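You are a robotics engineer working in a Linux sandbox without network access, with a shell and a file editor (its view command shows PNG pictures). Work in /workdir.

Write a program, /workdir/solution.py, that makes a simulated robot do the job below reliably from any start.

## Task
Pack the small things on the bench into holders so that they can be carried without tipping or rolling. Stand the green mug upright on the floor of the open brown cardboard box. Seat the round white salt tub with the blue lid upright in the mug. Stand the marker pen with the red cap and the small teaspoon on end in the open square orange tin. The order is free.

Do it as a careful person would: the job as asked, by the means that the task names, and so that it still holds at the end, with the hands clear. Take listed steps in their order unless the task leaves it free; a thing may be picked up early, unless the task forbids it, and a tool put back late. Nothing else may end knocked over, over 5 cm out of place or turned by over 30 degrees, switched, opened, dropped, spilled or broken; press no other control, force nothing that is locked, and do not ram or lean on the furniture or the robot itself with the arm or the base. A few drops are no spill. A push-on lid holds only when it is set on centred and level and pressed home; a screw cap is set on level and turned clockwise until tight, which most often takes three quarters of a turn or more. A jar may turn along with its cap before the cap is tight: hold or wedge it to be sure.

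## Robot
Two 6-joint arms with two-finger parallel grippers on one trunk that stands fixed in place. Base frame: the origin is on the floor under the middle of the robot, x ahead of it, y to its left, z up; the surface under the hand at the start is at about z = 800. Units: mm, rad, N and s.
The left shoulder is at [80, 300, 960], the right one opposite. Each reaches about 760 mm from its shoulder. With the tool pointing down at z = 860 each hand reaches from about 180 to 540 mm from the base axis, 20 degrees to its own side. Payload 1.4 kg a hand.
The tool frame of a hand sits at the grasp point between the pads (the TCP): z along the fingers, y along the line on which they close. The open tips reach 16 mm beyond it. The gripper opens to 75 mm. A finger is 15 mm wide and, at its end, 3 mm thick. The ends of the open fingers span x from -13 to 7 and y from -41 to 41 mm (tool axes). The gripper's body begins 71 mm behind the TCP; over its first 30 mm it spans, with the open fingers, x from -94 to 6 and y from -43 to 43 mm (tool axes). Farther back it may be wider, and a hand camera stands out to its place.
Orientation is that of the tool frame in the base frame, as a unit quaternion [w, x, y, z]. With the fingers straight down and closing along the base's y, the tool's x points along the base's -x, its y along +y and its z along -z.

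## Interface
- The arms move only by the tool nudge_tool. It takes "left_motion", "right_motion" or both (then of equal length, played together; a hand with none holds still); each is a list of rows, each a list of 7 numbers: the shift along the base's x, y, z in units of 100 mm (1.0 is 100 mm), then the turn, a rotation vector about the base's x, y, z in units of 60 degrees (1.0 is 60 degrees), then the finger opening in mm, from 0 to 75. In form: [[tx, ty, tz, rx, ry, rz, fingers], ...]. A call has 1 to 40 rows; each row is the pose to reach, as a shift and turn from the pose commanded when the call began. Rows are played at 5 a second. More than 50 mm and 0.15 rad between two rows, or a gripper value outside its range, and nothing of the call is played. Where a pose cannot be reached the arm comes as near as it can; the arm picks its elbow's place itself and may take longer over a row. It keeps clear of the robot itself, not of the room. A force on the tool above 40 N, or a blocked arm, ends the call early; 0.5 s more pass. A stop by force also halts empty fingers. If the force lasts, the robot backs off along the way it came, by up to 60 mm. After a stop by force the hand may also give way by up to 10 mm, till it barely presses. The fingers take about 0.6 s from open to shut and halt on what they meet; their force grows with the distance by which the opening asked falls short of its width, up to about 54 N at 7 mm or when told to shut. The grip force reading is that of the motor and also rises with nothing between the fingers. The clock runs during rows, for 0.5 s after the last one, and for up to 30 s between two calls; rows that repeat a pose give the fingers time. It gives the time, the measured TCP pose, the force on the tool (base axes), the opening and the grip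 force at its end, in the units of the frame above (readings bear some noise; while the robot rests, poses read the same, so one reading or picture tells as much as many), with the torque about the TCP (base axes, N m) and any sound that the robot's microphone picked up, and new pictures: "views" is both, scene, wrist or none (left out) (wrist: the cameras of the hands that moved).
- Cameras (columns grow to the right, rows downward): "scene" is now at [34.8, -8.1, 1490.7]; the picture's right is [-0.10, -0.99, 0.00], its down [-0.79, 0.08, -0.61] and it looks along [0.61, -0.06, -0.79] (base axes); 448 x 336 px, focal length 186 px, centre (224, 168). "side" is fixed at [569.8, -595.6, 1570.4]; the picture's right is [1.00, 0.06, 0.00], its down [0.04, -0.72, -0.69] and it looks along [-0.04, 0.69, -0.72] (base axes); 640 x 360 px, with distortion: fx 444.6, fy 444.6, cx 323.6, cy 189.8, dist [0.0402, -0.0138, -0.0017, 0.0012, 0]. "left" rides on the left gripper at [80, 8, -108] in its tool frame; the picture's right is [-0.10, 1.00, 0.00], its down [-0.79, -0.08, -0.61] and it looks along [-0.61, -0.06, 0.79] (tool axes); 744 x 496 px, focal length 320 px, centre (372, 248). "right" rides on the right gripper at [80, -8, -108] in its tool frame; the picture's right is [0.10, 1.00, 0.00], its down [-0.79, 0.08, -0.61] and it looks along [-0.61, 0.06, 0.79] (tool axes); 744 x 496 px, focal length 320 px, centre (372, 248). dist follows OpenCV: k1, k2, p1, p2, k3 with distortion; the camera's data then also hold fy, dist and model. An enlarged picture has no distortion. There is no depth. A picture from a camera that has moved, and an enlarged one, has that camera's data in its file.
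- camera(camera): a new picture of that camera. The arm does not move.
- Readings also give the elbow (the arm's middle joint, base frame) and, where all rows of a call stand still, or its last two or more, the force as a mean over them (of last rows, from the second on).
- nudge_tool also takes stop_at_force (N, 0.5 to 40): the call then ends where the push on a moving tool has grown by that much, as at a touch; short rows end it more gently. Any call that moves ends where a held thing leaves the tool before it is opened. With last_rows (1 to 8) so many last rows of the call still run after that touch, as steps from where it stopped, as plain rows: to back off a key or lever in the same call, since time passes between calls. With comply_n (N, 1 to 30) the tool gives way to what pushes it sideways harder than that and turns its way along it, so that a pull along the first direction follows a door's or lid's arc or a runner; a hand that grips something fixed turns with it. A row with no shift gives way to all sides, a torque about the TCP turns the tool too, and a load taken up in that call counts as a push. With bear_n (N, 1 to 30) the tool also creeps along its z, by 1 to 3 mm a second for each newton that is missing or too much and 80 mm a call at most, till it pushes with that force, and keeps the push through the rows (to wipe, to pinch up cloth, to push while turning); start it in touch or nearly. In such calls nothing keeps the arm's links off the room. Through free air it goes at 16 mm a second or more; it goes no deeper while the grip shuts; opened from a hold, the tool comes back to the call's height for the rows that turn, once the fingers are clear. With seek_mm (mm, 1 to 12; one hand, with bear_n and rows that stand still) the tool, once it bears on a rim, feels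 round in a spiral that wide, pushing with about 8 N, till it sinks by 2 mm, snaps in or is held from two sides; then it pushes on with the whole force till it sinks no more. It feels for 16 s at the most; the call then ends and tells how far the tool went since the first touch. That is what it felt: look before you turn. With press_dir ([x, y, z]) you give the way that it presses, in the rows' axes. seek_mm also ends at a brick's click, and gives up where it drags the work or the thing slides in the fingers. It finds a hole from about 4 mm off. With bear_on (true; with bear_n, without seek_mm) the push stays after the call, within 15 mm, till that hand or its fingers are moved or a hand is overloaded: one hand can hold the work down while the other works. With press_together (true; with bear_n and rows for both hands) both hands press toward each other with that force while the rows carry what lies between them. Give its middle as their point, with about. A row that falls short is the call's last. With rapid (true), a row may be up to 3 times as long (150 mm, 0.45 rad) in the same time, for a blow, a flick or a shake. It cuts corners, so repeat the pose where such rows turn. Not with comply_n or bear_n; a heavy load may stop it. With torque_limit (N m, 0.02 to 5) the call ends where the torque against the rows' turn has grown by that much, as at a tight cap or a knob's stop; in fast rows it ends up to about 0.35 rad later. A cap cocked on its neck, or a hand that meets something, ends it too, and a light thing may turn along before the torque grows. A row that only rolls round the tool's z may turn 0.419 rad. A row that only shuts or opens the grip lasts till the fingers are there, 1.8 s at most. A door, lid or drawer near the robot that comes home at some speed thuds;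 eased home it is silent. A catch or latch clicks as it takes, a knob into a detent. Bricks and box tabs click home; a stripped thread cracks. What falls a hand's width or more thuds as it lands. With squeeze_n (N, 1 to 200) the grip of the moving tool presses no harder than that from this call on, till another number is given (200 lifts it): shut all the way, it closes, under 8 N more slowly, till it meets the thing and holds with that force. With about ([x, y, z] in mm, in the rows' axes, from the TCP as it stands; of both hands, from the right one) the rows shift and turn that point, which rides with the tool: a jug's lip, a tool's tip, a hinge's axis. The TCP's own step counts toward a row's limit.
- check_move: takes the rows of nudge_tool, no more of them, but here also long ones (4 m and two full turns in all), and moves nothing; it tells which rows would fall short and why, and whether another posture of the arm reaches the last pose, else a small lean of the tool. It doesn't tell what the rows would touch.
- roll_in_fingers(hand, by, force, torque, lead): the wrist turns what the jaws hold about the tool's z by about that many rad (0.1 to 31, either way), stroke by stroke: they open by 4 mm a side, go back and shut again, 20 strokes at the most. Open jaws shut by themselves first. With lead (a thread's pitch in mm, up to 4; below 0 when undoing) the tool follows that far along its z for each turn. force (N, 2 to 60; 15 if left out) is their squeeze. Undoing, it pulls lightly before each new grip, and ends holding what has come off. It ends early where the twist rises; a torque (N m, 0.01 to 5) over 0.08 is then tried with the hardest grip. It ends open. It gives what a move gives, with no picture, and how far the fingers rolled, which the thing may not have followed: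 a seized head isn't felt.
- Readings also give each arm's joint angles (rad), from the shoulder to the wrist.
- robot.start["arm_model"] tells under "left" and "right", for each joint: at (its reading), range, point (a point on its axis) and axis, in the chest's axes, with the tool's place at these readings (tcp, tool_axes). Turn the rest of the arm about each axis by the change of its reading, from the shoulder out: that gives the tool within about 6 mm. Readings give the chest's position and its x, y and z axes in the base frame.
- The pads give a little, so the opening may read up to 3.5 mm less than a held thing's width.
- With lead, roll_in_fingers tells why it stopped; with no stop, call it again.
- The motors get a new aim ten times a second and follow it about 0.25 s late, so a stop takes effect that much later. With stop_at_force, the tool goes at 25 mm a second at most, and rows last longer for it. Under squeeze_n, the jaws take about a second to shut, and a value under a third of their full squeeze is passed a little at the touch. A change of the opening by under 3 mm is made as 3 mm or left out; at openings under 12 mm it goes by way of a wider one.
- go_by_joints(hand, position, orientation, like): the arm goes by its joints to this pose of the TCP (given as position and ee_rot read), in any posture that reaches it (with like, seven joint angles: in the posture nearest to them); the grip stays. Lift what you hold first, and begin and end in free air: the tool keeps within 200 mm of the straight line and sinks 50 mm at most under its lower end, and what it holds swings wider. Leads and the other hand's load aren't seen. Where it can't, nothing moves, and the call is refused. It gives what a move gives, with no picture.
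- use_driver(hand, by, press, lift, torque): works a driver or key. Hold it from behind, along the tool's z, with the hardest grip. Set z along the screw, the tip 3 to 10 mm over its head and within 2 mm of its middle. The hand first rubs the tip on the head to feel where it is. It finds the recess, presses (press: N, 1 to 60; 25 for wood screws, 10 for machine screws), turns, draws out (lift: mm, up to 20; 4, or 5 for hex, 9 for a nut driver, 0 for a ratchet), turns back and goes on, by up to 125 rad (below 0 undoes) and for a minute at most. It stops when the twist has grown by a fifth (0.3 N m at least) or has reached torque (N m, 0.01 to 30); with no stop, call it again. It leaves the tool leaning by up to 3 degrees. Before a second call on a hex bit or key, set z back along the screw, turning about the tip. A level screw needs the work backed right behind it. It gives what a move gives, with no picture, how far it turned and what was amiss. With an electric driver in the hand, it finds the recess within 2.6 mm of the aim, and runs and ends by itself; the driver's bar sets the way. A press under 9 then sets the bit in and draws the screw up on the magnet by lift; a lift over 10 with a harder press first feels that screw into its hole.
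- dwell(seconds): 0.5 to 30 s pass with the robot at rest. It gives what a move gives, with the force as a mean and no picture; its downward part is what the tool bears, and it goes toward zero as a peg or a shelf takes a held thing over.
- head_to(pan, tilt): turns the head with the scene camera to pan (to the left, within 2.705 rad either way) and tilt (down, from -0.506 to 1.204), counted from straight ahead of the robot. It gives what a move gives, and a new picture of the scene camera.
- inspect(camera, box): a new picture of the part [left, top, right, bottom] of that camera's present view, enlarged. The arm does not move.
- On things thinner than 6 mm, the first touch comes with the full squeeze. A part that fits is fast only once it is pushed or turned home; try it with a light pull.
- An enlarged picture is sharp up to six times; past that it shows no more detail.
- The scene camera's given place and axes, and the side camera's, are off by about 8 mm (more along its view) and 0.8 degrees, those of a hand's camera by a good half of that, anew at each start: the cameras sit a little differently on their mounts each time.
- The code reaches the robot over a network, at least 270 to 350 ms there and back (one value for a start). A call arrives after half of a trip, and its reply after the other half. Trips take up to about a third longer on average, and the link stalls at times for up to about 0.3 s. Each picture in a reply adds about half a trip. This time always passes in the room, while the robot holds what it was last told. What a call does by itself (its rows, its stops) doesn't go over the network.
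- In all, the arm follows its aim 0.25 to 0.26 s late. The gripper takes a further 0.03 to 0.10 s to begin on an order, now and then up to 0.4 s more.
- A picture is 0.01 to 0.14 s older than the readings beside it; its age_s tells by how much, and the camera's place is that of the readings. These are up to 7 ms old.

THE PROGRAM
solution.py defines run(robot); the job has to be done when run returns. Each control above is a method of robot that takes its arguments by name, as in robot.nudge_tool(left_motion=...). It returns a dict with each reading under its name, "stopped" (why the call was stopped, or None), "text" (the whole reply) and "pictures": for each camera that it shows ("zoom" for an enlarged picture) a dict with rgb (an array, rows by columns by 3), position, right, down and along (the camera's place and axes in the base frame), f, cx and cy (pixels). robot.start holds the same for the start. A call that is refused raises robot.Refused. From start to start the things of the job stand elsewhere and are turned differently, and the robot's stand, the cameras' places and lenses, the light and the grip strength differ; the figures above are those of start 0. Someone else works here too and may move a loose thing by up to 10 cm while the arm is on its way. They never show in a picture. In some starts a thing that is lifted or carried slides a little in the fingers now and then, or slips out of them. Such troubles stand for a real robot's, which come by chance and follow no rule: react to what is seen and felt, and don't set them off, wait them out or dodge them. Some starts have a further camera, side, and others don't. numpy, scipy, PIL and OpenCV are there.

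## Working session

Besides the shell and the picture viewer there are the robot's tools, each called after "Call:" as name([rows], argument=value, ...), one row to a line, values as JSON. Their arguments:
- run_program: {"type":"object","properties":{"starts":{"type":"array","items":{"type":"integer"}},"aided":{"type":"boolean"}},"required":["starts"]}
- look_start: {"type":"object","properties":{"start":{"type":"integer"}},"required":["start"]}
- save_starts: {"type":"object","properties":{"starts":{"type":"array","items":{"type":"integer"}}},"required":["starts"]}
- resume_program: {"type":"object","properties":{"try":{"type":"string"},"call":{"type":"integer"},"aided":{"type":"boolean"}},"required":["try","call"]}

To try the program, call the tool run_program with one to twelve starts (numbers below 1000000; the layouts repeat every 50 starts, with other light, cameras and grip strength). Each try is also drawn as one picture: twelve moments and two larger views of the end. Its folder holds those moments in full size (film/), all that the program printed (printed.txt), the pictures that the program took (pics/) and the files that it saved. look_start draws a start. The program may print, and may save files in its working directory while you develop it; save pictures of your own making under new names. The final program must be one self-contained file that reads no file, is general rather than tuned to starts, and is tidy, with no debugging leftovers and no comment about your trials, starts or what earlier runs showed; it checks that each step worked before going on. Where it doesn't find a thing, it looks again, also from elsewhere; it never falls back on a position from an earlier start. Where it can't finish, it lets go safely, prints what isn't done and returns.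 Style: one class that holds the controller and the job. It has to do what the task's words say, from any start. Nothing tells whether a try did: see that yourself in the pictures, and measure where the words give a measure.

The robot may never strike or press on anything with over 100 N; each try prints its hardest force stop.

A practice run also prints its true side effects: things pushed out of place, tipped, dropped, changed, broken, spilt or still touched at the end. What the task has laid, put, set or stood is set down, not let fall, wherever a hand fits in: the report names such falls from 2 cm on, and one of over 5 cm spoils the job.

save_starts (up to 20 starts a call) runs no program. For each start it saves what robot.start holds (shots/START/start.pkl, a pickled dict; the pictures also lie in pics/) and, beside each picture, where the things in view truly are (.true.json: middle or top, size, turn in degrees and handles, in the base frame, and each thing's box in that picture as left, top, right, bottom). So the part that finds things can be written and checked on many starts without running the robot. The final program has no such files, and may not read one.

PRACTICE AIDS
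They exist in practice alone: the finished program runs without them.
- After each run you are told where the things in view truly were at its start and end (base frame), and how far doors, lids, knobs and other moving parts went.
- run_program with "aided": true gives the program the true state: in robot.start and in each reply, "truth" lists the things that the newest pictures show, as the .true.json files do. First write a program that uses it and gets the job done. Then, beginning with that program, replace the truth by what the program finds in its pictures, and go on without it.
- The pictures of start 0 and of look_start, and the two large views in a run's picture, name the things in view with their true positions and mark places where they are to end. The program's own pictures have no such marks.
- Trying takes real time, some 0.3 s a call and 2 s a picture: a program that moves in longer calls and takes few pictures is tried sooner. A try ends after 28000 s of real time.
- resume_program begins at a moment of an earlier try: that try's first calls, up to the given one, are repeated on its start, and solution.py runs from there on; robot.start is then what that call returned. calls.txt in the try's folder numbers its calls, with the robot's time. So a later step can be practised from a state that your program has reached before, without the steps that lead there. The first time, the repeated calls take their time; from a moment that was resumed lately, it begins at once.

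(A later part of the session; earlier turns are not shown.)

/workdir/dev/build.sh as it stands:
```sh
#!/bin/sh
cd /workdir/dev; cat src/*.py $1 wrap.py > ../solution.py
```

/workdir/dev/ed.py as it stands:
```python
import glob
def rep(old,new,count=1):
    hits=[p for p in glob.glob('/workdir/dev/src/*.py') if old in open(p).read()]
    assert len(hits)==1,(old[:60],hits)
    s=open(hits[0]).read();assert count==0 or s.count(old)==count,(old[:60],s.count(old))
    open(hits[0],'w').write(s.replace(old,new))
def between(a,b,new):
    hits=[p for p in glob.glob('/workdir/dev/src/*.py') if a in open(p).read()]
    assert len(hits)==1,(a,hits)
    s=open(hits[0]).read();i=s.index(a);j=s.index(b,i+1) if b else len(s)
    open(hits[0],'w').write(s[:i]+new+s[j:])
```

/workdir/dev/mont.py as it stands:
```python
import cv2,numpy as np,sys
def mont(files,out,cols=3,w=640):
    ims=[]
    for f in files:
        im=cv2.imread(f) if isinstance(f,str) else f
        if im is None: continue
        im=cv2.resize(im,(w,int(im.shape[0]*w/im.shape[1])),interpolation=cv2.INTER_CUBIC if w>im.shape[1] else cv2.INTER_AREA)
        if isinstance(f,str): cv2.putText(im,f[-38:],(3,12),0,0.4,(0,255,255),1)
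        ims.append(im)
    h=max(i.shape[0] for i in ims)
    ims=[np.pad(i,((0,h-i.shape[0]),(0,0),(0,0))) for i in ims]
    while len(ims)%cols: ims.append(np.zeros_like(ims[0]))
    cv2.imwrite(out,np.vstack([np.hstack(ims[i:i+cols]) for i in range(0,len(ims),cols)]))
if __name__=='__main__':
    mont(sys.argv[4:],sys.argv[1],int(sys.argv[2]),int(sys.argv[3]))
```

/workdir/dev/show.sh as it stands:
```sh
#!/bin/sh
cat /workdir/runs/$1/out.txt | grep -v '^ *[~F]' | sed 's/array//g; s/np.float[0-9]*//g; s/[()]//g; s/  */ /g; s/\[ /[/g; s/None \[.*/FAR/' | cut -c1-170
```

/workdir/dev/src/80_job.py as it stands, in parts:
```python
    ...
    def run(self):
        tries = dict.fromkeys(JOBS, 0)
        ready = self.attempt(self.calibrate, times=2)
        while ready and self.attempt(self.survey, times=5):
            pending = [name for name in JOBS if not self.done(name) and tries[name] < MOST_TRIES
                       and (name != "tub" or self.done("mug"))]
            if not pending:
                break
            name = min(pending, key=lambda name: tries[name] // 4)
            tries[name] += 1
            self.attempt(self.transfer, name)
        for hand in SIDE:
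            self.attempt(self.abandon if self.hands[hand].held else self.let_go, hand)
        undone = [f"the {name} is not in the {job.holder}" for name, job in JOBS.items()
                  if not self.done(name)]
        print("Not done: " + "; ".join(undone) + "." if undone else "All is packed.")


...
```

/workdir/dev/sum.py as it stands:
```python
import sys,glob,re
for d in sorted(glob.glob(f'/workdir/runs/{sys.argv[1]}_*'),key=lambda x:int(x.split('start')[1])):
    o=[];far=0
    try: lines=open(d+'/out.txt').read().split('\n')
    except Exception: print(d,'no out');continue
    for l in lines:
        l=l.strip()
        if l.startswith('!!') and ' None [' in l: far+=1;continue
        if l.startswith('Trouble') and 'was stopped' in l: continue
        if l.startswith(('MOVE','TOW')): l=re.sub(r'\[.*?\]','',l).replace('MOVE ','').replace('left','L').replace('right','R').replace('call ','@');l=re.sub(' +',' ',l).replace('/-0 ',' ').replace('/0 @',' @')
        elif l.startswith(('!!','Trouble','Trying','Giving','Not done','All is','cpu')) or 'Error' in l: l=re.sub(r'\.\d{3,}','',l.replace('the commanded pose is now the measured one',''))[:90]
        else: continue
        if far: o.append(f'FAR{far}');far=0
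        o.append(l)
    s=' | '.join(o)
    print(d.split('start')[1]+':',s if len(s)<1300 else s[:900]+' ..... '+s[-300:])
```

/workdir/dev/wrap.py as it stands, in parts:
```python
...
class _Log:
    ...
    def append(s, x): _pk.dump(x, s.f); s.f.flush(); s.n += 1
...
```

View /tmp/m.jpg

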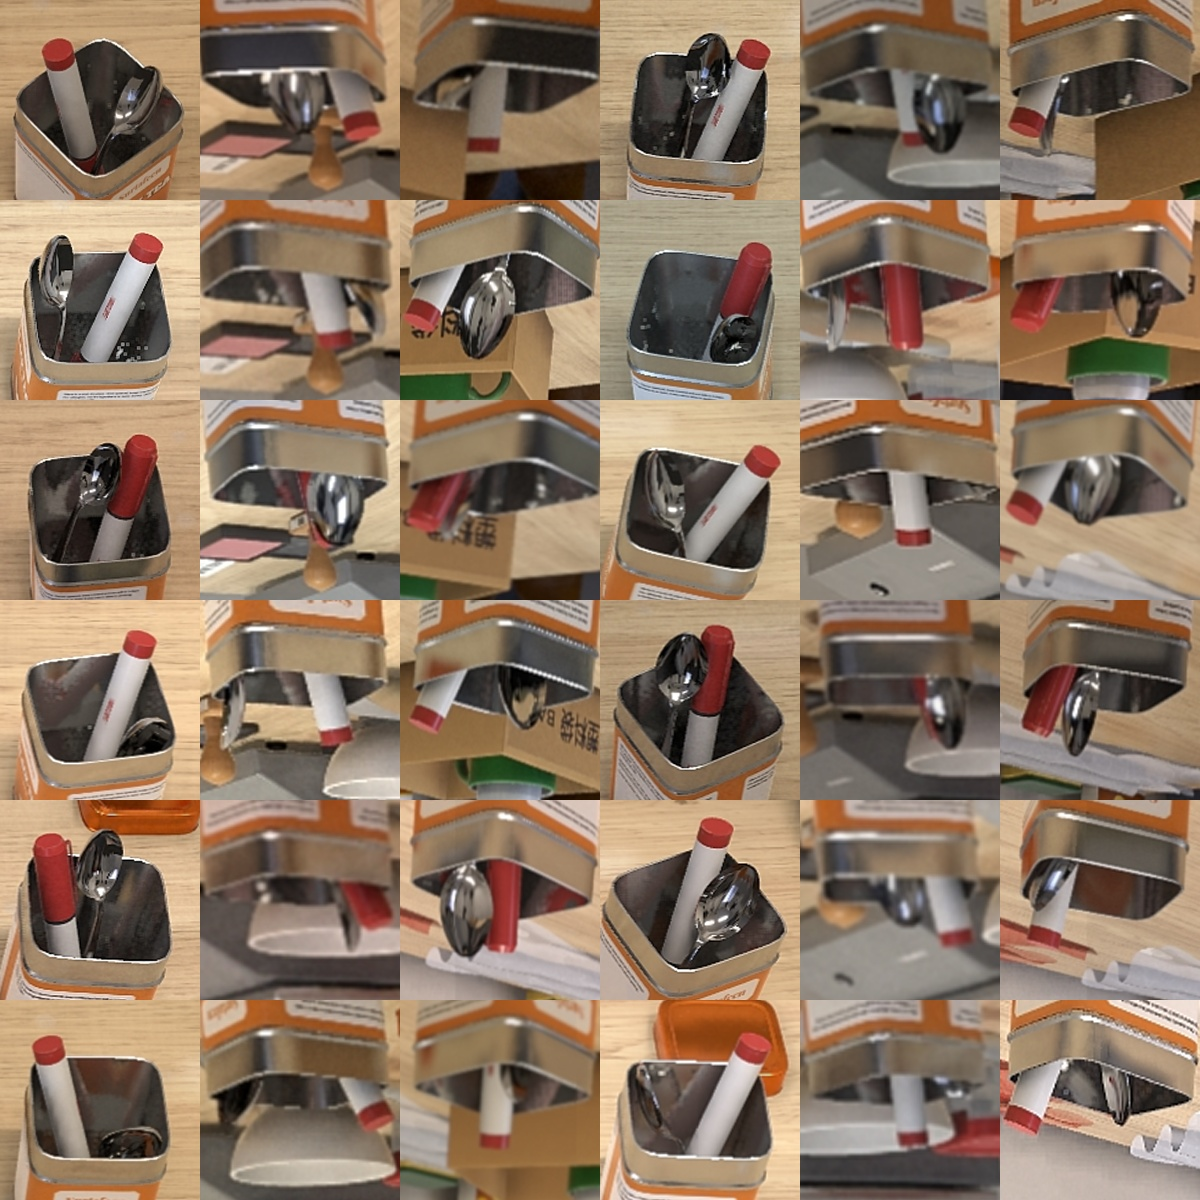

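```bash
cd /workdir/dev && python3 - <<'E'
from ed import *
rep('''            tries[name] += 1
''','''            tries[name] += 1 if name in self.poses else 3
''')
E
./build.sh; rm -f /tmp/capd_029* /tmp/capd_031*; df -h /workdir | tail -1; du -sh /workdir/runs
```

```text
/dev/vda        252G   13G   69G  15% /
11G	/workdir/runs
```

Call:
run_program(starts=[108,109,110,111,114,115,116,117,118])

```text
start 108: the program ran to its end; ended at 412 s after 309 calls; force stops 0; side effects: none; picture: runs/037_start108/film.png
truly, at the start (base frame, mm): mug middle [619.0, 87.0, 847.0], turned 28.0 degrees; bag box top [638.0, 260.0, 804.0], turned 0.0 degrees; salt tub middle [369.0, 247.0, 861.0], turned -39.0 degrees; marker pen middle [351.0, 7.0, 809.0], turned 5.0 degrees; black tea tin middle [501.0, -74.0, 856.0], turned 34.0 degrees; teaspoon middle [348.0, -197.0, 807.0], turned -115.0 degrees; box for folded bags middle [638.0, 260.0, 845.0], turned 0.0 degrees; left packing bench drawer middle [623.0, 188.0, 672.0], slid to 0.0 (shut 0.0, open 620.0); rubber stamp middle [630.0, -490.0, 839.0], turned -90.0 degrees; flour scoop middle [760.0, -345.0, 821.0], turned 0.0 degrees; right packing bench drawer middle [623.0, -528.0, 672.0], slid to 0.0 (shut 0.0, open 620.0); ink pad middle [640.0, -620.0, 808.0], turned -90.0 degrees; lid middle [780.0, -180.0, 809.0], turned -90.0 degrees
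truly, at the end (base frame, mm): mug middle [622.0, 276.0, 851.0], turned 60.0 degrees; bag box top [638.0, 260.0, 804.0], turned 0.0 degrees; salt tub middle [616.0, 261.0, 872.0], turned -46.0 degrees; marker pen middle [514.0, -79.0, 869.0], turned -7.0 degrees; black tea tin middle [501.0, -74.0, 856.0], turned 34.0 degrees; teaspoon middle [515.0, -57.0, 873.0], turned -28.0 degrees; rubber stamp middle [630.0, -490.0, 839.0], turned -90.0 degrees; box for folded bags middle [638.0, 260.0, 845.0], turned 0.0 degrees
truly, parts that move: left packing bench drawer slides from 0 (shut) to 620 (open) mm: 0 at the start, 0 to 0 on the way, 0 at the end; right packing bench drawer slides from 0 (shut) to 620 (open) mm: 0 at the start, 0 to 0 on the way, 0 at the end; price checker switch turns from -7 (shut) to 7 (open) degrees: -7 at the start, -7 to -7 on the way, -7 at the end

start 109: the program ran to its end; ended at 399 s after 298 calls; force stops 0; side effects: none; picture: runs/037_start109/film.png
truly, at the start (base frame, mm): mug middle [483.0, 4.0, 847.0], turned 72.0 degrees; bag box top [538.0, 223.0, 804.0], turned 60.0 degrees; salt tub middle [328.0, 185.0, 861.0], turned -29.0 degrees; marker pen middle [331.0, 44.0, 809.0], turned -60.0 degrees; black tea tin middle [476.0, -180.0, 856.0], turned -104.0 degrees; teaspoon middle [321.0, -181.0, 807.0], turned -84.0 degrees; box for folded bags middle [538.0, 223.0, 845.0], turned 60.0 degrees; rubber stamp middle [580.0, -540.0, 839.0], turned -90.0 degrees; flour scoop middle [710.0, -395.0, 821.0], turned 0.0 degrees; lid middle [730.0, -230.0, 809.0], turned -90.0 degrees; ink pad middle [590.0, -670.0, 808.0], turned -90.0 degrees
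truly, at the end (base frame, mm): mug middle [536.0, 239.0, 851.0], turned 104.0 degrees; bag box top [538.0, 223.0, 804.0], turned 60.0 degrees; salt tub middle [544.0, 222.0, 872.0], turned -11.0 degrees; marker pen middle [483.0, -194.0, 870.0], turned -59.0 degrees; black tea tin middle [476.0, -180.0, 856.0], turned -104.0 degrees; teaspoon middle [474.0, -176.0, 864.0], turned 15.0 degrees; box for folded bags middle [538.0, 223.0, 845.0], turned 60.0 degrees; rubber stamp middle [580.0, -540.0, 839.0], turned -90.0 degrees
truly, parts that move: price checker switch turns from -7 (shut) to 7 (open) degrees: -7 at the start, -7 to -7 on the way, -7 at the end; left packing bench drawer slides from 0 (shut) to 620 (open) mm: 0 at the start, 0 to 0 on the way, 0 at the end

start 110: the program ran to its end; ended at 470 s after 368 calls; force stops 0; side effects: none; picture: runs/037_start110/film.png
truly, at the start (base frame, mm): mug middle [622.0, 155.0, 847.0], turned 114.0 degrees; bag box top [664.0, 390.0, 804.0], turned 10.0 degrees; salt tub middle [394.0, 313.0, 861.0], turned -107.0 degrees; marker pen middle [385.0, -39.0, 809.0], turned -147.0 degrees; black tea tin middle [486.0, 90.0, 856.0], turned 60.0 degrees; teaspoon middle [474.0, -289.0, 807.0], turned -23.0 degrees; rubber stamp middle [630.0, -490.0, 839.0], turned -90.0 degrees; flour scoop middle [760.0, -345.0, 821.0], turned 0.0 degrees; box for folded bags middle [664.0, 390.0, 845.0], turned 10.0 degrees; right packing bench drawer middle [623.0, -528.0, 672.0], slid to 0.0 (shut 0.0, open 620.0); left packing bench drawer middle [623.0, 188.0, 672.0], slid to 0.0 (shut 0.0, open 620.0); ink pad middle [640.0, -620.0, 808.0], turned -90.0 degrees; lid middle [780.0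, -180.0, 809.0], turned -90.0 degrees
truly, at the end (base frame, mm): mug middle [654.0, 397.0, 851.0], turned 168.0 degrees; bag box top [664.0, 390.0, 804.0], turned 10.0 degrees; salt tub middle [675.0, 392.0, 872.0], turned -103.0 degrees; marker pen middle [502.0, 100.0, 870.0], turned -179.0 degrees; black tea tin middle [488.0, 95.0, 856.0], turned 56.0 degrees; teaspoon middle [482.0, 98.0, 866.0], turned 32.0 degrees; rubber stamp middle [630.0, -490.0, 839.0], turned -90.0 degrees; box for folded bags middle [664.0, 390.0, 845.0], turned 10.0 degrees
truly, parts that move: right packing bench drawer slides from 0 (shut) to 620 (open) mm: 0 at the start, 0 to 0 on the way, 0 at the end; left packing bench drawer slides from 0 (shut) to 620 (open) mm: 0 at the start, 0 to 0 on the way, 0 at the end; price checker switch turns from -7 (shut) to 7 (open) degrees: -7 at the start, -7 to -7 on the way, -7 at the end; spray bottle trigger turns from 0 (shut) to 20 (open) degrees: -0 at the start, -0 to -0 on the way, -0 at the end

start 111: the program ran to its end; ended at 683 s after 574 calls; force stops 0; side effects: none; picture: runs/037_start111/film.png
truly, at the start (base frame, mm): mug middle [664.0, 150.0, 847.0], turned 139.0 degrees; bag box top [649.0, 361.0, 804.0], turned -75.0 degrees; salt tub middle [461.0, 367.0, 861.0], turned 137.0 degrees; marker pen middle [415.0, 64.0, 809.0], turned -104.0 degrees; black tea tin middle [541.0, -109.0, 856.0], turned -65.0 degrees; teaspoon middle [539.0, -250.0, 807.0], turned 70.0 degrees; rubber stamp middle [630.0, -490.0, 839.0], turned -90.0 degrees; box for folded bags middle [649.0, 361.0, 845.0], turned -75.0 degrees; flour scoop middle [760.0, -345.0, 821.0], turned 0.0 degrees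; right packing bench drawer middle [623.0, -528.0, 672.0], slid to 0.0 (shut 0.0, open 620.0); left packing bench drawer middle [623.0, 188.0, 672.0], slid to 0.0 (shut 0.0, open 620.0); ink pad middle [640.0, -620.0, 808.0], turned -90.0 degrees; lid middle [780.0, -180.0, 809.0], turned -90.0 degrees
truly, at the end (base frame, mm): mug middle [640.0, 366.0, 851.0], turned 154.0 degrees; bag box top [649.0, 361.0, 804.0], turned -74.0 degrees; salt tub middle [659.0, 354.0, 872.0], turned 136.0 degrees; marker pen middle [554.0, -30.0, 870.0], turned -14.0 degrees; black tea tin middle [540.0, -25.0, 856.0], turned -59.0 degrees; teaspoon middle [540.0, -27.0, 862.0], turned 75.0 degrees; rubber stamp middle [630.0, -490.0, 839.0], turned -90.0 degrees; box for folded bags middle [649.0, 361.0, 845.0], turned -74.0 degrees
truly, parts that move: right packing bench drawer slides from 0 (shut) to 620 (open) mm: 0 at the start, 0 to 0 on the way, 0 at the end; left packing bench drawer slides from 0 (shut) to 620 (open) mm: 0 at the start, 0 to 0 on the way, 0 at the end; price checker switch turns from -7 (shut) to 7 (open) degrees: -7 at the start, -7 to -7 on the way, -7 at the end

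start 114: the program ran to its end; ended at 436 s after 346 calls; force stops 0; side effects: none; picture: runs/037_start114/film.png
truly, at the start (base frame, mm): mug middle [642.0, -151.0, 847.0], turned -92.0 degrees; bag box top [537.0, 203.0, 804.0], turned -106.0 degrees; salt tub middle [268.0, 46.0, 861.0], turned -62.0 degrees; marker pen middle [289.0, -77.0, 809.0], turned -143.0 degrees; black tea tin middle [344.0, -211.0, 856.0], turned 95.0 degrees; teaspoon middle [385.0, -350.0, 807.0], turned -104.0 degrees; box for folded bags middle [537.0, 203.0, 845.0], turned -106.0 degrees; lid middle [680.0, -330.0, 809.0], turned -90.0 degrees; flour scoop middle [660.0, -495.0, 821.0], turned 0.0 degrees; left packing bench drawer middle [523.0, 38.0, 672.0], slid to 0.0 (shut 0.0, open 620.0)
truly, at the end (base frame, mm): mug middle [531.0, 176.0, 851.0], turned -12.0 degrees; salt tub middle [518.0, 181.0, 872.0], turned -77.0 degrees; marker pen middle [349.0, -223.0, 868.0], turned 140.0 degrees; black tea tin middle [338.0, -216.0, 856.0], turned 95.0 degrees; teaspoon middle [336.0, -217.0, 862.0], turned 50.0 degrees; box for folded bags middle [537.0, 203.0, 845.0], turned -106.0 degrees; rubber stamp middle [530.0, -640.0, 839.0], turned -90.0 degrees
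truly, parts that move: left packing bench drawer slides from 0 (shut) to 620 (open) mm: 0 at the start, 0 to 0 on the way, 0 at the end; spray bottle trigger turns from 0 (shut) to 20 (open) degrees: -0 at the start, -0 to -0 on the way, -0 at the end; price checker switch turns from -7 (shut) to 7 (open) degrees: -7 at the start, -7 to -7 on the way, -7 at the end; right packing bench drawer slides from 0 (shut) to 620 (open) mm: 0 at the start, 0 to 0 on the way, 0 at the end

start 115: the program ran to its end; ended at 427 s after 345 calls; force stops 0; side effects: none; picture: runs/037_start115/film.png
truly, at the start (base frame, mm): mug middle [532.0, -4.0, 847.0], turned 74.0 degrees; bag box top [707.0, 233.0, 804.0], turned 176.0 degrees; salt tub middle [426.0, 205.0, 861.0], turned 47.0 degrees; marker pen middle [372.0, 44.0, 809.0], turned 11.0 degrees; black tea tin middle [545.0, -161.0, 856.0], turned 35.0 degrees; teaspoon middle [337.0, -234.0, 807.0], turned 53.0 degrees; box for folded bags middle [707.0, 233.0, 845.0], turned 176.0 degrees; lid middle [730.0, -280.0, 809.0], turned -90.0 degrees; flour scoop middle [710.0, -445.0, 821.0], turned 0.0 degrees; left packing bench drawer middle [573.0, 88.0, 672.0], slid to 0.0 (shut 0.0, open 620.0); rubber stamp middle [580.0, -590.0, 839.0], turned -90.0 degrees; right packing bench drawer middle [573.0, -628.0, 672.0], slid to 0.0 (shut 0.0, open 620.0)
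truly, at the end (base frame, mm): mug middle [692.0, 250.0, 851.0], turned 84.0 degrees; bag box top [707.0, 233.0, 804.0], turned 176.0 degrees; salt tub middle [694.0, 232.0, 872.0], turned 48.0 degrees; marker pen middle [559.0, -166.0, 870.0], turned -6.0 degrees; black tea tin middle [545.0, -161.0, 856.0], turned 35.0 degrees; teaspoon middle [558.0, -144.0, 873.0], turned -20.0 degrees; rubber stamp middle [580.0, -590.0, 839.0], turned -90.0 degrees
truly, parts that move: left packing bench drawer slides from 0 (shut) to 620 (open) mm: 0 at the start, 0 to 0 on the way, 0 at the end; right packing bench drawer slides from 0 (shut) to 620 (open) mm: 0 at the start, 0 to 0 on the way, 0 at the end; price checker switch turns from -7 (shut) to 7 (open) degrees: -7 at the start, -7 to -7 on the way, -7 at the end; spray bottle trigger turns from 0 (shut) to 20 (open) degrees: -0 at the start, -0 to -0 on the way, -0 at the end

start 116: the program ran to its end; ended at 827 s after 655 calls; force stops 0; side effects: none; picture: runs/037_start116/film.png
truly, at the start (base frame, mm): mug middle [661.0, -15.0, 847.0], turned -33.0 degrees; bag box top [670.0, 213.0, 804.0], turned -168.0 degrees; salt tub middle [359.0, 205.0, 861.0], turned -92.0 degrees; marker pen middle [483.0, 30.0, 809.0], turned -34.0 degrees; black tea tin middle [432.0, -102.0, 856.0], turned 106.0 degrees; teaspoon middle [450.0, -319.0, 807.0], turned -139.0 degrees; box for folded bags middle [670.0, 213.0, 845.0], turned -168.0 degrees; rubber stamp middle [580.0, -540.0, 839.0], turned -90.0 degrees; left packing bench drawer middle [573.0, 138.0, 672.0], slid to 0.0 (shut 0.0, open 620.0); flour scoop middle [710.0, -395.0, 821.0], turned 0.0 degrees; lid middle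 [730.0, -230.0, 809.0], turned -90.0 degrees; ink pad middle [590.0, -670.0, 808.0], turned -90.0 degrees
truly, at the end (base frame, mm): mug middle [665.0, 236.0, 851.0], turned -13.0 degrees; bag box top [670.0, 213.0, 804.0], turned -168.0 degrees; salt tub middle [651.0, 241.0, 872.0], turned -76.0 degrees; marker pen middle [439.0, -91.0, 868.0], turned -114.0 degrees; black tea tin middle [432.0, -102.0, 856.0], turned 106.0 degrees; teaspoon middle [409.0, -88.0, 873.0], turned 143.0 degrees; rubber stamp middle [580.0, -540.0, 839.0], turned -90.0 degrees
truly, parts that move: left packing bench drawer slides from 0 (shut) to 620 (open) mm: 0 at the start, 0 to 0 on the way, 0 at the end; price checker switch turns from -7 (shut) to 7 (open) degrees: -7 at the start, -7 to -7 on the way, -7 at the end; right packing bench drawer slides from 0 (shut) to 620 (open) mm: 0 at the start, 0 to 0 on the way, 0 at the end

start 117: the program ran to its end; ended at 452 s after 347 calls; force stops 0; side effects: none; picture: runs/037_start117/film.png
truly, at the start (base frame, mm): mug middle [695.0, 9.0, 847.0], turned 120.0 degrees; bag box top [639.0, 239.0, 804.0], turned 135.0 degrees; salt tub middle [386.0, 345.0, 861.0], turned -39.0 degrees; marker pen middle [329.0, 122.0, 809.0], turned 99.0 degrees; black tea tin middle [553.0, -99.0, 856.0], turned 83.0 degrees; teaspoon middle [341.0, -281.0, 807.0], turned 45.0 degrees; box for folded bags middle [639.0, 239.0, 845.0], turned 135.0 degrees; left packing bench drawer middle [573.0, 188.0, 672.0], slid to 0.0 (shut 0.0, open 620.0); rubber stamp middle [580.0, -490.0, 839.0], turned -90.0 degrees; flour scoop middle [710.0, -345.0, 821.0], turned 0.0 degrees; lid middle [730.0, -180.0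, 809.0], turned -90.0 degrees; ink pad middle [590.0, -620.0, 808.0], turned -90.0 degrees; plastic bag middle [908.0, 358.0, 813.0], its own corners [[828.0, 161.0, 800.0], [1027.0, 181.0, 818.0], [945.0, 604.0, 810.0], [810.0, 579.0, 804.0]], 71% lying open; cereal bowl middle [780.0, -510.0, 834.0], turned -90.0 degrees
truly, at the end (base frame, mm): mug middle [614.0, 231.0, 851.0], turned 163.0 degrees; bag box top [639.0, 239.0, 804.0], turned 135.0 degrees; salt tub middle [635.0, 223.0, 872.0], turned -73.0 degrees; marker pen middle [563.0, -109.0, 870.0], turned 125.0 degrees; black tea tin middle [551.0, -99.0, 856.0], turned 84.0 degrees; teaspoon middle [550.0, -97.0, 864.0], turned 43.0 degrees; rubber stamp middle [580.0, -490.0, 839.0], turned -90.0 degrees; box for folded bags middle [639.0, 239.0, 845.0], turned 135.0 degrees; ink pad middle [590.0, -620.0, 808.0], turned -90.0 degrees
truly, parts that move: left packing bench drawer slides from 0 (shut) to 620 (open) mm: 0 at the start, 0 to 0 on the way, 0 at the end; price checker switch turns from -7 (shut) to 7 (open) degrees: -7 at the start, -7 to -7 on the way, -7 at the end; right packing bench drawer slides from 0 (shut) to 620 (open) mm: 0 at the start, 0 to 0 on the way, 0 at the end

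start 118: the program ran to its end; ended at 407 s after 293 calls; force stops 0; side effects: none; picture: runs/037_start118/film.png
truly, at the start (base frame, mm): mug middle [687.0, 12.0, 847.0], turned 58.0 degrees; bag box top [600.0, 218.0, 804.0], turned -87.0 degrees; salt tub middle [359.0, 305.0, 861.0], turned -156.0 degrees; marker pen middle [363.0, 120.0, 809.0], turned -135.0 degrees; black tea tin middle [625.0, -139.0, 856.0], turned -125.0 degrees; teaspoon middle [452.0, -253.0, 807.0], turned -50.0 degrees; box for folded bags middle [600.0, 218.0, 845.0], turned -87.0 degrees; rubber stamp middle [630.0, -540.0, 839.0], turned -90.0 degrees; left packing bench drawer middle [623.0, 138.0, 672.0], slid to 0.0 (shut 0.0, open 620.0); flour scoop middle [760.0, -395.0, 821.0], turned 0.0 degrees; lid middle [780.0, -230.0, 809.0], turned -90.0 degrees; right packing bench drawer middle [623.0, -578.0, 672.0], slid to 0.0 (shut 0.0, open 620.0); ink pad middle [640.0, -670.0, 808.0], turned -90.0 degrees
truly, at the end (base frame, mm): mug middle [594.0, 220.0, 851.0], turned 45.0 degrees; bag box top [600.0, 218.0, 804.0], turned -87.0 degrees; salt tub middle [585.0, 207.0, 872.0], turned -166.0 degrees; marker pen middle [626.0, -143.0, 871.0], turned -35.0 degrees; black tea tin middle [624.0, -140.0, 856.0], turned -127.0 degrees; teaspoon middle [601.0, -147.0, 874.0], turned -85.0 degrees; box for folded bags middle [600.0, 218.0, 845.0], turned -87.0 degrees; rubber stamp middle [630.0, -540.0, 839.0], turned -90.0 degrees
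truly, parts that move: left packing bench drawer slides from 0 (shut) to 620 (open) mm: 0 at the start, 0 to 0 on the way, 0 at the end; right packing bench drawer slides from 0 (shut) to 620 (open) mm: 0 at the start, 0 to 0 on the way, 0 at the end
```

```bash
cd /workdir/dev && python3 sum.py 037; python3 mont.py /tmp/m.jpg 3 500 $(for s in 108 109 110 111 114 115 116 117 118; do ls /workdir/runs/037_start$s/v*survey_scene.jpg | tail -1; done)
```

```text
108: FAR1 | mug L 0.1 -18/40 @58 | tub L 6.8 8/62 @118 | pen L 7.4 4/14 @173 | spoon R 10.7 -115/-35 @231 | All is packed. | cpu 53 MB 388
109: mug L 0.0 -43/28 @55 | tub L 7.1 -24/54 @110 | pen L 2.5 -60/0 @162 | spoon R 9.1 -83/-7 @222 | All is packed. | cpu 52 MB 392
110: mug L 0.9 -21/50 @58 | tub L 6.5 2/62 @119 | pen L 2.5 -147/-14 @176 | Trouble: the pen is not where it was. | pen R 2.1 45/0 @208 | spoon R 11.3 -23/7 @289 | All is packed. | cpu 71 MB 393
111: mug L 0.8 -16/50 @77 | tub L 5.7 5/70 @139 | pen L 2.1 -104/-7 @200 | spoon R 14.0 relay 71/35 @261 | !! 285 stopped in row 5 (right hand): the held thing left the tool;  [] | spoon R 12.9 relay 71/14 @309 | !! 334 stopped in row 5 (right hand): the held thing left the tool;  [] | spoon R 10.7 73/7 @358 | !! 379 stopped in row 4 (right hand): the held thing left the tool;  [] | spoon R 12.6 relay 73/14 @403 | spoon R 6.7 15/0 @453 | !! 474 stopped in row 6 (right hand): the held thing left the tool;  [] | spoon R 6.5 13/0 @498 | All is packed. | cpu 91 MB 413
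114: mug R 6.4 14/66 @59 | FAR1 | tub R 5.7 64/70 @125 | pen L 2.5 37/-7 @183 | spoon R 10.9 -104/-21 @268 | All is packed. | cpu 65 MB 383
115: mug L 0.9 -31/50 @58 | Trouble: the mug is not where it was. | mug L 0.9 -31/50 @90 | tub L 5.9 -7/70 @149 | pen L 2.2 11/-7 @210 | spoon R 7.1 53/-14 @271 | All is packed. | cpu 59 MB 383
116: mug L 2.9 -39/58 @57 | tub L 6.7 -23/62 @114 | pen L 9.5 -35/28 @166 | spoon R 10.7 41/35 @246 | Trouble: the spoon does not show in the hand. | spoon R 10.4 30/42 @291 | Trouble: the spoon does not show in the hand. | spoon R 10.1 36/35 @335 | Trouble: the spoon does not show in the hand. | spoon R 10.0 33/35 @381 | Trouble: the spoon does not show in the hand. | spoon R 9.8 28/35 @425 | Trouble: the spoon does not show in the hand. | spoon R 9.7 33/35 @466 | !! 482 stopped in row 1 (right hand): the held thing left the tool;  [] | spoon R 12.4 relay 35/0 @493 | !! 511 stopped in row 4 (right hand): the held thing left the tool;  [] | spoon R 12.4 relay 43/7 @535 | !! 553 stopped in row 5 (right hand): the held thing left the tool;  [] | spoon R 12.6 36/21 @577 | All is packed. | cpu 98 MB 401
117: FAR1 | mug L 12.0 -36/66 @58 | tub L 6.7 21/62 @117 | pen L 1.7 -82/-7 @169 | Trouble: the pen is not where it was. | pen L 1.7 -80/-7 @201 | spoon R 6.9 45/0 @276 | All is packed. | cpu 70 MB 393
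118: mug L 6.4 -26/66 @57 | tub L 7.1 5/54 @113 | pen L 2.3 -134/-7 @163 | spoon R 4.7 -49/0 @221 | All is packed. | cpu 50 MB 391
```

View /tmp/m.jpg

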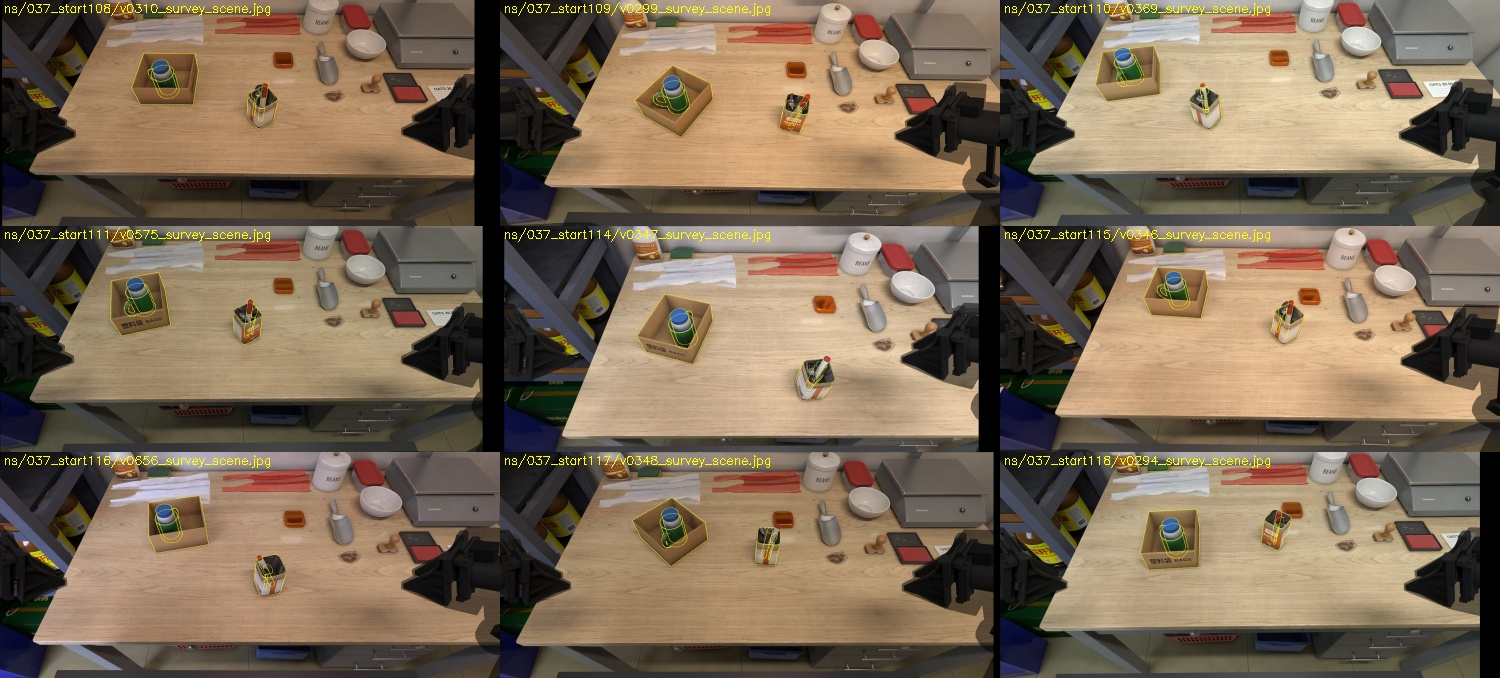

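```bash
cd /workdir/dev && for s in 116 111; do ./show.sh 037_start$s | sed -n '/MOVE spoon/,$p' | grep -E 'MOVE|grip|in hand|Trouble|locate spoon' | cut -c1-110; done; ls /workdir/runs/037_start116/ | grep -E 'v0(2[4-9]|3[0-2])'
```

```text
MOVE spoon right 10.7 [56.2 0. 17.1] 41/35/0 call 246
 grip 8.6 37.0 [-2.7, -0.5, 2.8] [-2.6 0.3 0.4]
 in hand [0.2 0. 0.1 0. 0.3 -0. ] 0.01 0.25 [0.03] 8.4
Trouble: the spoon does not show in the hand.
 locate spoon [[464.5, -311.7, 800. ], -150, 0.9, 1.53]
MOVE spoon right 10.4 [57. 0. 16.6] 30/42/0 call 291
 grip 8.2 37.1 [-1.9, -0.4, 0.2] [-1.7 -0.1 0. ]
 in hand [-0.2 -0. -0.2 -0. -0.3 0. ] 0.0 0.5 [0.02] 8.2
Trouble: the spoon does not show in the hand.
 locate spoon [[476.5, -296.6, 800. ], -144, 0.9, 1.47]
MOVE spoon right 10.1 [56.2 0. 17.1] 36/35/0 call 335
 grip 8.6 36.7 [-1.2, 0.0, 1.4] [-4. 0.9 -2.2]
 in hand [0.4 -0. 0.3 0. 2.2 -0. ] 0.02 0.37 [0.09] 8.6
Trouble: the spoon does not show in the hand.
 locate spoon [[489.7, -290.4, 800. ], -147, 0.92, 1.47]
MOVE spoon right 10.0 [56.2 0. 17.1] 33/35/0 call 381
 grip 5.3 44.0 [-2.0, 0.2, 3.0] [-5.7 -2.2 -5.1]
 in hand [0.4 0.1 0.2 0. -0.1 0. ] 0.01 0.02 [0.23] 5.3
Trouble: the spoon does not show in the hand.
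 locate spoon [[493.4, -282. , 800. ], -152, 0.91, 1.45]
MOVE spoon right 9.8 [56.2 0. 17.1] 28/35/0 call 425
 grip 4.6 48.0 [2.1, -0.7, 3.5] [-6.5 -1.2 -4.9]
 in hand [0.5 -0.8 0.8 0.2 -0.1 -0.2] 0.13 0.16 [0.24] 4.6
Trouble: the spoon does not show in the hand.
 locate spoon [[503.5, -264.8, 800. ], -147, 0.91, 1.64]
MOVE spoon right 9.7 [56.2 0. 17.1] 33/35/0 call 466
Trouble: the right arm was stopped stopped in row 1 right hand: the held thing left the tool; the commanded po
 locate spoon [[506.7, -258.9, 800. ], -145, 0.9, 1.68]
MOVE spoon right 12.4 relay [51.5 0. 16. ] 35/0/0 call 493
 grip 26.9 36.1 [0.6, -1.2, 1.6] [0.6 -0.4 -0.4]
Trouble: the right arm was stopped stopped in row 4 right hand: the held thing left the tool; the commanded po
 locate spoon [[489.7, -241.2, 800. ], -137, 0.89, 1.65, [495.7, -235. , 800. ], 58, 0.45, 1.72]
MOVE spoon right 12.4 relay [52.5 0. 16.7] 43/7/0 call 535
 grip 26.6 36.3 [0.4, -0.6, 3.2] [0.7 0.1 -1. ]
Trouble: the right arm was stopped stopped in row 5 right hand: the held thing left the tool; the commanded po
 locate spoon [[485.2, -241.6, 800. ], -144, 0.89, 1.67, [241.6, 170.9, 800. ], 93, 0.45, 2.0]
MOVE spoon right 12.6 [54.4 0. 17.4] 36/21/0 call 577
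 grip 26.9 36.1 [-3.9, -0.3, 0.8] [-0.4 -0.2 1. ]
 in hand [0.7 1.3 0.1 0.7 -1.4 0.9] 0.92 0.93 [0.8] 26.9
 in hand [-0.9 0.3 -1.8 0.5 -0.4 -0.1] 0.0 1.0 [0.07, 0.64, 0.8] 26.9
 locate spoon [[427. , -87.7, 875.7], -157, 0.0, 1.13]
 locate spoon [[425.1, -88.4, 875.7], -158, 0.0, 1.08]
 locate spoon [[241.5, 168.4, 800. ], 90, 0.51, 2.0, [213.2, -184.2, 800. ], -75, 0.43, 1.93]
 locate spoon [[241.5, 168.4, 800. ], 90, 0.51, 2.0, [213.2, -184.2, 800. ], -75, 0.43, 1.93]
 locate spoon [[522.4, -314.2, 815. ], -34, 0.2, 1.41, [580.4, -586.8, 815. ], 109, 0.16, 2.0]
 locate spoon [[236.1, 37.5, 815. ], -95, 0.5, 2.11, [236.6, 35.2, 800. ], -96, 0.41, 2.34]
MOVE spoon right 14.0 relay [-24.2 0. 17.1] 71/35/0 call 261
 grip 6.1 47.1 [-2.1, 0.1, 1.5] [0.5 0.3 -0.8]
Trouble: the right arm was stopped stopped in row 5 right hand: the held thing left the tool; the commanded po
 locate spoon [[526.6, -253.7, 800. ], 71, 0.77, 2.58, [283.1, 86.8, 800. ], -91, 0.47, 2.57]
MOVE spoon right 12.9 relay [50.5 0. 17.2] 71/14/0 call 309
 grip 27.4 35.6 [-1.1, -0.3, -0.4] [4.2 0.4 1.4]
Trouble: the right arm was stopped stopped in row 5 right hand: the held thing left the tool; the commanded po
 locate spoon [[521.9, -253.4, 800. ], 73, 0.82, 2.68, [282.9, 84.2, 800. ], -92, 0.5, 2.59]
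MOVE spoon right 10.7 [51.5 0. 16.7] 73/7/0 call 358
 grip 27.4 35.4 [0.3, 0.1, 1.0] [0.3 -0.7 1.4]
 in hand [-0.6 0. 0.1 0.1 -0.3 -0.4] 0.94 0.96 [0.53] 27.4
Trouble: the right arm was stopped stopped in row 4 right hand: the held thing left the tool; the commanded po
 locate spoon [[527.6, -244.2, 800. ], 73, 0.8, 2.79, [282.7, 81.9, 800. ], -92, 0.55, 2.59]
MOVE spoon right 12.6 relay [50.5 0. 17.2] 73/14/0 call 403
 grip 27.4 36.5 [5.9, 1.1, 3.1] [0.5 0.2 0.7]
 in hand [0.3 0.5 0.8 0.1 0.5 -0.1] 0.94 0.96 [0.54] 27.4
 in hand [-0.2 0.1 -0.4 -0.3 -1.3 -0.4] 0.91 0.81 [0.76, 0.78, 0.54] 27.4
 locate spoon [[403.4, -209.6, 800. ], 15, 0.9, 2.16]
MOVE spoon right 6.7 [52.5 0. 16. ] 15/0/0 call 453
 grip 27.4 36.7 [1.8, 0.8, 1.6] [-0.2 0.4 1. ]
 in hand [-0.3 -0.1 0.3 0. -0.3 -0.1] 0.94 0.97 [0.53] 27.4
Trouble: the right arm was stopped stopped in row 6 right hand: the held thing left the tool; the commanded po
 locate spoon [[432.6, -201.4, 800. ], 13, 0.89, 2.53, [282.7, 85.8, 800. ], -92, 0.48, 2.57]
MOVE spoon right 6.5 [52.5 0. 16. ] 13/0/0 call 498
 grip 27.4 36.5 [1.8, 1.0, 1.6] [-0.5 -1.1 -0.3]
 in hand [-1.6 1.2 -0.6 0. -0.4 -0.3] 0.94 0.98 [0.54] 27.4
 in hand [1.7 -0.1 0.2 -0. 1.7 1. ] 0.0 1.0 [0.52, 0.44, 0.52] 27.4
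 locate spoon [[540.8, -41.5, 868.6], 67, 0.0, 0.91]
 locate spoon [[542.6, -42.4, 868.6], 23, 0.0, 0.95]
 locate spoon [[280.1, -566.1, 800. ], 96, 0.51, 2.0, [282.7, 85. , 800. ], -92, 0.5, 2.57]
 locate spoon [[280.1, -566.1, 800. ], 96, 0.51, 2.0, [282.7, 85. , 800. ], -92, 0.5, 2.57]
 locate spoon [[620.7, -577.4, 815. ], -36, 0.27, 2.0, [657.8, -217.1, 815. ], -81, 0.24, 2.39]
 locate spoon [[220.5, 29.8, 800. ], -83, 0.4, 2.61, [657.3, 187. , 815. ], 69, 0.24, 2.05]
v0246_survey_left.jpg
v0246_survey_right.jpg
v0246_survey_scene.jpg
v0248_take_right.jpg
v0254_take_right.jpg
v0258_take_right.jpg
v0262_take_right.jpg
v0267_held_right.jpg
v0293_take_right.jpg
v0299_take_right.jpg
v0302_take_right.jpg
v0308_take_right.jpg
v0313_held_right.jpg
```

```bash
cd /workdir/dev && R=/workdir/runs/037_start116; python3 mont.py /tmp/m.jpg 3 500 $R/v0258_take_right.jpg $R/v0262_take_right.jpg $R/v0267_held_right.jpg $R/v0308_take_right.jpg $R/v0313_held_right.jpg $(ls $R/v04*held_right.jpg | head -1); ./show.sh 037_start116 | sed -n '/MOVE spoon/,$p' | grep -E 'take look|grip' | head -16; cat lg.py; python3 lg.py 037_start116 right 257 267
```

```text
 take look [0.3 0.2 0.3 0. 0. -0.4] 0.96 0.99 1.0
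 take look [-1.2 -1.3 0.5 0. 0. 0.1] 0.96 0.96 1.0
 take look [-0.7 -0.6 0.7 0. 0. 0. ] 0.82 0.85 1.0
 take look [-0.2 -0.8 0.7 0. 0. -0. ] 0.81 0.87 1.0
 grip 8.6 37.0 [-2.7, -0.5, 2.8] [-2.6 0.3 0.4]
 take look [-0.2 -0.3 0.3 0. 0. 1. ] 0.92 0.92 1.0
 take look [-0.7 0.1 0.4 0. 0. 0.2] 0.76 0.74 1.0
 take look [-0.1 -0.2 0.6 0. 0. -0.9] 0.85 0.81 1.0
 take look [0.8 -0.2 0.9 0. 0. -0.7] 0.43 0.95 1.0
 grip 8.2 37.1 [-1.9, -0.4, 0.2] [-1.7 -0.1 0. ]
 take look [0.6 0.4 0.2 0. 0. 0.6] 0.92 0.93 1.0
 take look [-1.2 -0.9 -0.1 0. 0. 0.1] 0.87 0.88 1.0
 take look [-0.4 -0.5 0.3 0. 0. -0.4] 0.74 0.76 1.0
 take look [2.3 1. 1.3 0. 0. 0.9] 0.73 0.79 1.0
 grip 8.6 36.7 [-1.2, 0.0, 1.4] [-4. 0.9 -2.2]
 take look [-0. -0.1 0.1 0. 0. 0.7] 0.91 0.93 1.0
import pickle,sys,numpy as np
np.set_printoptions(precision=2,suppress=True,linewidth=200)
L=__import__('replay').load_log(f'/workdir/runs/{sys.argv[1]}')
h=sys.argv[2]
for i in range(int(sys.argv[3]),min(int(sys.argv[4])+1,len(L))):
    n,k,o=L[i]
    if n!='nudge_tool' or isinstance(o,str): 
        if n not in('inspect','camera'): print(i,n,o if isinstance(o,str) else '')
        continue
    if h+'_motion' not in k: continue
    r=np.array(k[h+'_motion'])
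    t=[l for l in o['text'].split('\n') if 'out of reach' in l or 'stopped' in l or 'posture' in l]
    print(i,len(r),(r[-1,:6]*[100,100,100,60,60,60]).round(0).astype(int),np.round(o[h+'_position']).astype(int),np.array(o[h+'_joint angles'])[[0,1,3,4,5,6]],np.round(o[h+'_contact_force']).astype(int),(t[0][:int(sys.argv[5])] if t and len(sys.argv)>5 else 'F' if t else ''))
258 1 [ 0  0 -5  0  0  0] [ 405 -354  822] [-0.31  0.33  2.14  0.38  1.04 -0.9 ] [-1 -1  1] 
259 1 [ 2  1 -7  0  0  0] [ 405 -352  814] [-0.3   0.35  2.14  0.36  1.04 -0.9 ] [-4  1  2] 
260 1 [2 0 0 0 0 0] [ 408 -353  815] [-0.3   0.35  2.14  0.35  1.04 -0.9 ] [1 0 2] 
262 5 [0 0 0 0 0 0] [ 410 -354  815] [-0.3   0.35  2.15  0.34  1.05 -0.89] [-3  0  3] 
263 3 [1 0 1 0 0 0] [ 410 -354  815] [-0.3   0.35  2.15  0.34  1.04 -0.89] [ 1 -1  2] 
264 5 [ 0  0 33  0  0  0] [ 404 -352  838] [-0.3   0.3   2.1   0.47  1.05 -0.89] [-1  1 -2] 
265 1 [ 5 -2  8  0 -1  0] [ 408 -354  846] [-0.3   0.28  2.09  0.47  1.05 -0.89] [ 0  1 -3] 
267 dwell 
```

View /tmp/m.jpg

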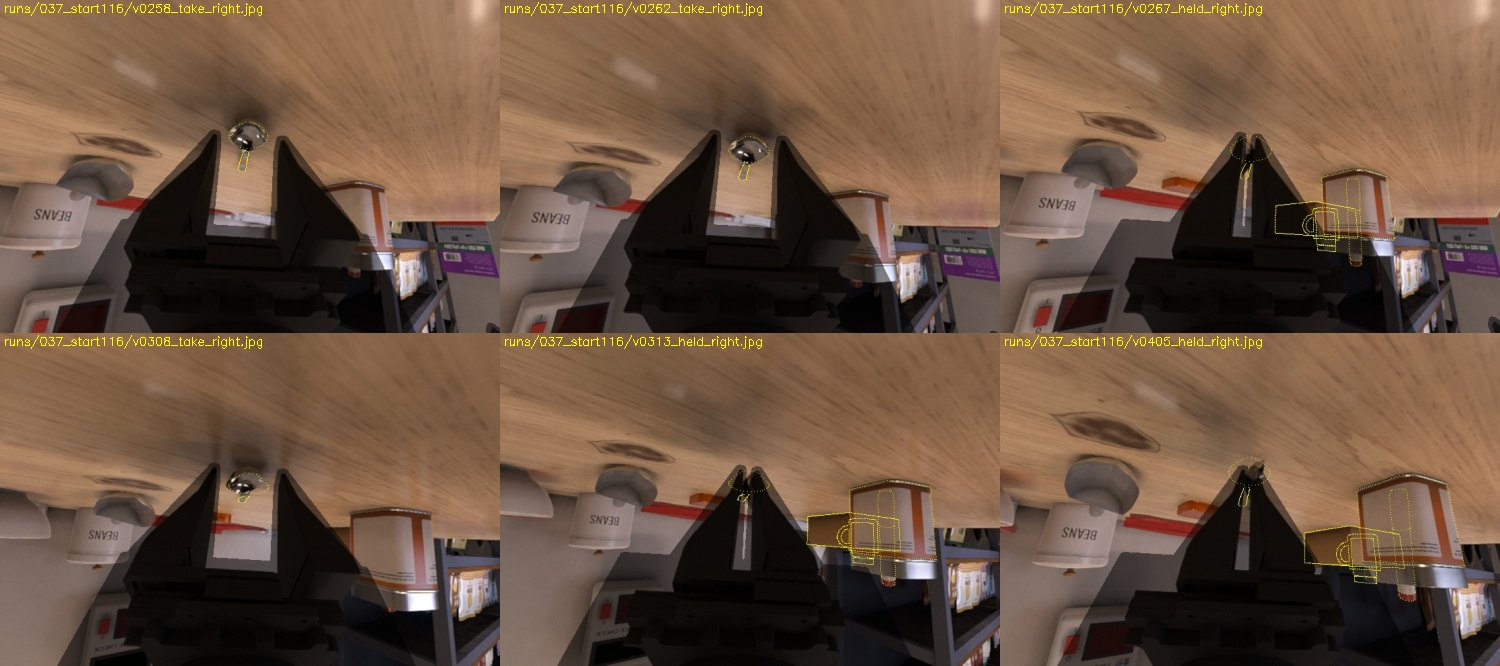

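```bash
cd /workdir/dev && cat > sg.py <<'E'
import glob,re,collections,sys
T=collections.defaultdict(list)
for f in sorted(glob.glob('/workdir/runs/0*/out.txt')):
    n=int(f.split('/')[3][:3])
    if n<int(sys.argv[2]): continue
    L=open(f).read().split('\n');i=0
    for i,l in enumerate(L):
        m=re.match(r'MOVE %s (\w+) \S+ (relay)? ?\[\s*(\S+)\s+\S+\s+(\S+?)\s*\] (\S+?)/(\S+?)/'%sys.argv[1],l)
        if not m or L[i+1].startswith('MOVE turn'): continue
        w=None;res='ok';sf=''
        for k in L[i+1:]:
            if k.startswith('MOVE') or k.startswith('  locate'): break
            if k.startswith('  grip'): w=float(k.split()[1])
            if k.startswith('Trouble'):
                res='slip' if 'left the tool' in k else 'noshow' if 'not show' in k else 'moved' if 'not where' in k else 'miss' if 'missed' in k else 'other';break
        if res=='moved' and w is None: continue
        x=float(m[3]);p=round(x/25)*25
        T[p,int(m[6])].append(('%d/%s:'%(n,f.split('start')[1].split('/')[0]) if res!='ok' else '')+('%.0f'%w if w else '-')+('' if res=='ok' else res))
for k in sorted(T): print(k,' '.join(T[k]))
E
python3 sg.py spoon 18
```

```text
(-50, -28) 23/13:8slip
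(-50, -14) 8
(-50, -7) 8
(-50, -5) 19/31:-miss 8
(-50, 0) 8
(-50, 14) 23/13:2noshow
(-50, 35) 9
(-25, -7) 6
(-25, 7) 6
(-25, 14) 7 6 6 6
(-25, 21) 29/34:6noshow
(-25, 35) 37/111:6slip
(-25, 42) 6
(50, -35) 27
(50, -28) 28 35/104:27slip
(50, -21) 28 28 27 29/29:27slip 28 27 28 27 28
(50, -14) 28 28 28 29/29:27slip 28 28 28 27 28
(50, -7) 27 28 27 28 27 28 28 27 27 28 28
(50, 0) 27 23/15:28slip 28 28 27 28 28 28 28 27 27 30/103:27slip 30/103:27slip 27 28 30/37:27slip 27 28 28 37/111:27slip 27 37/116:27slip 28 28
(50, 7) 27 28 28 27 28 37/111:27slip 37/116:27slip
(50, 14) 27 37/111:27slip 27
(50, 21) 24/27:28slip 27
(50, 28) 24/27:-miss 28 27
(50, 35) 24/22:-miss 27 37/116:9noshow 37/116:9noshow 37/116:5noshow 37/116:5noshow 37/116:-slip
(50, 42) 28 27 37/116:8noshow
```

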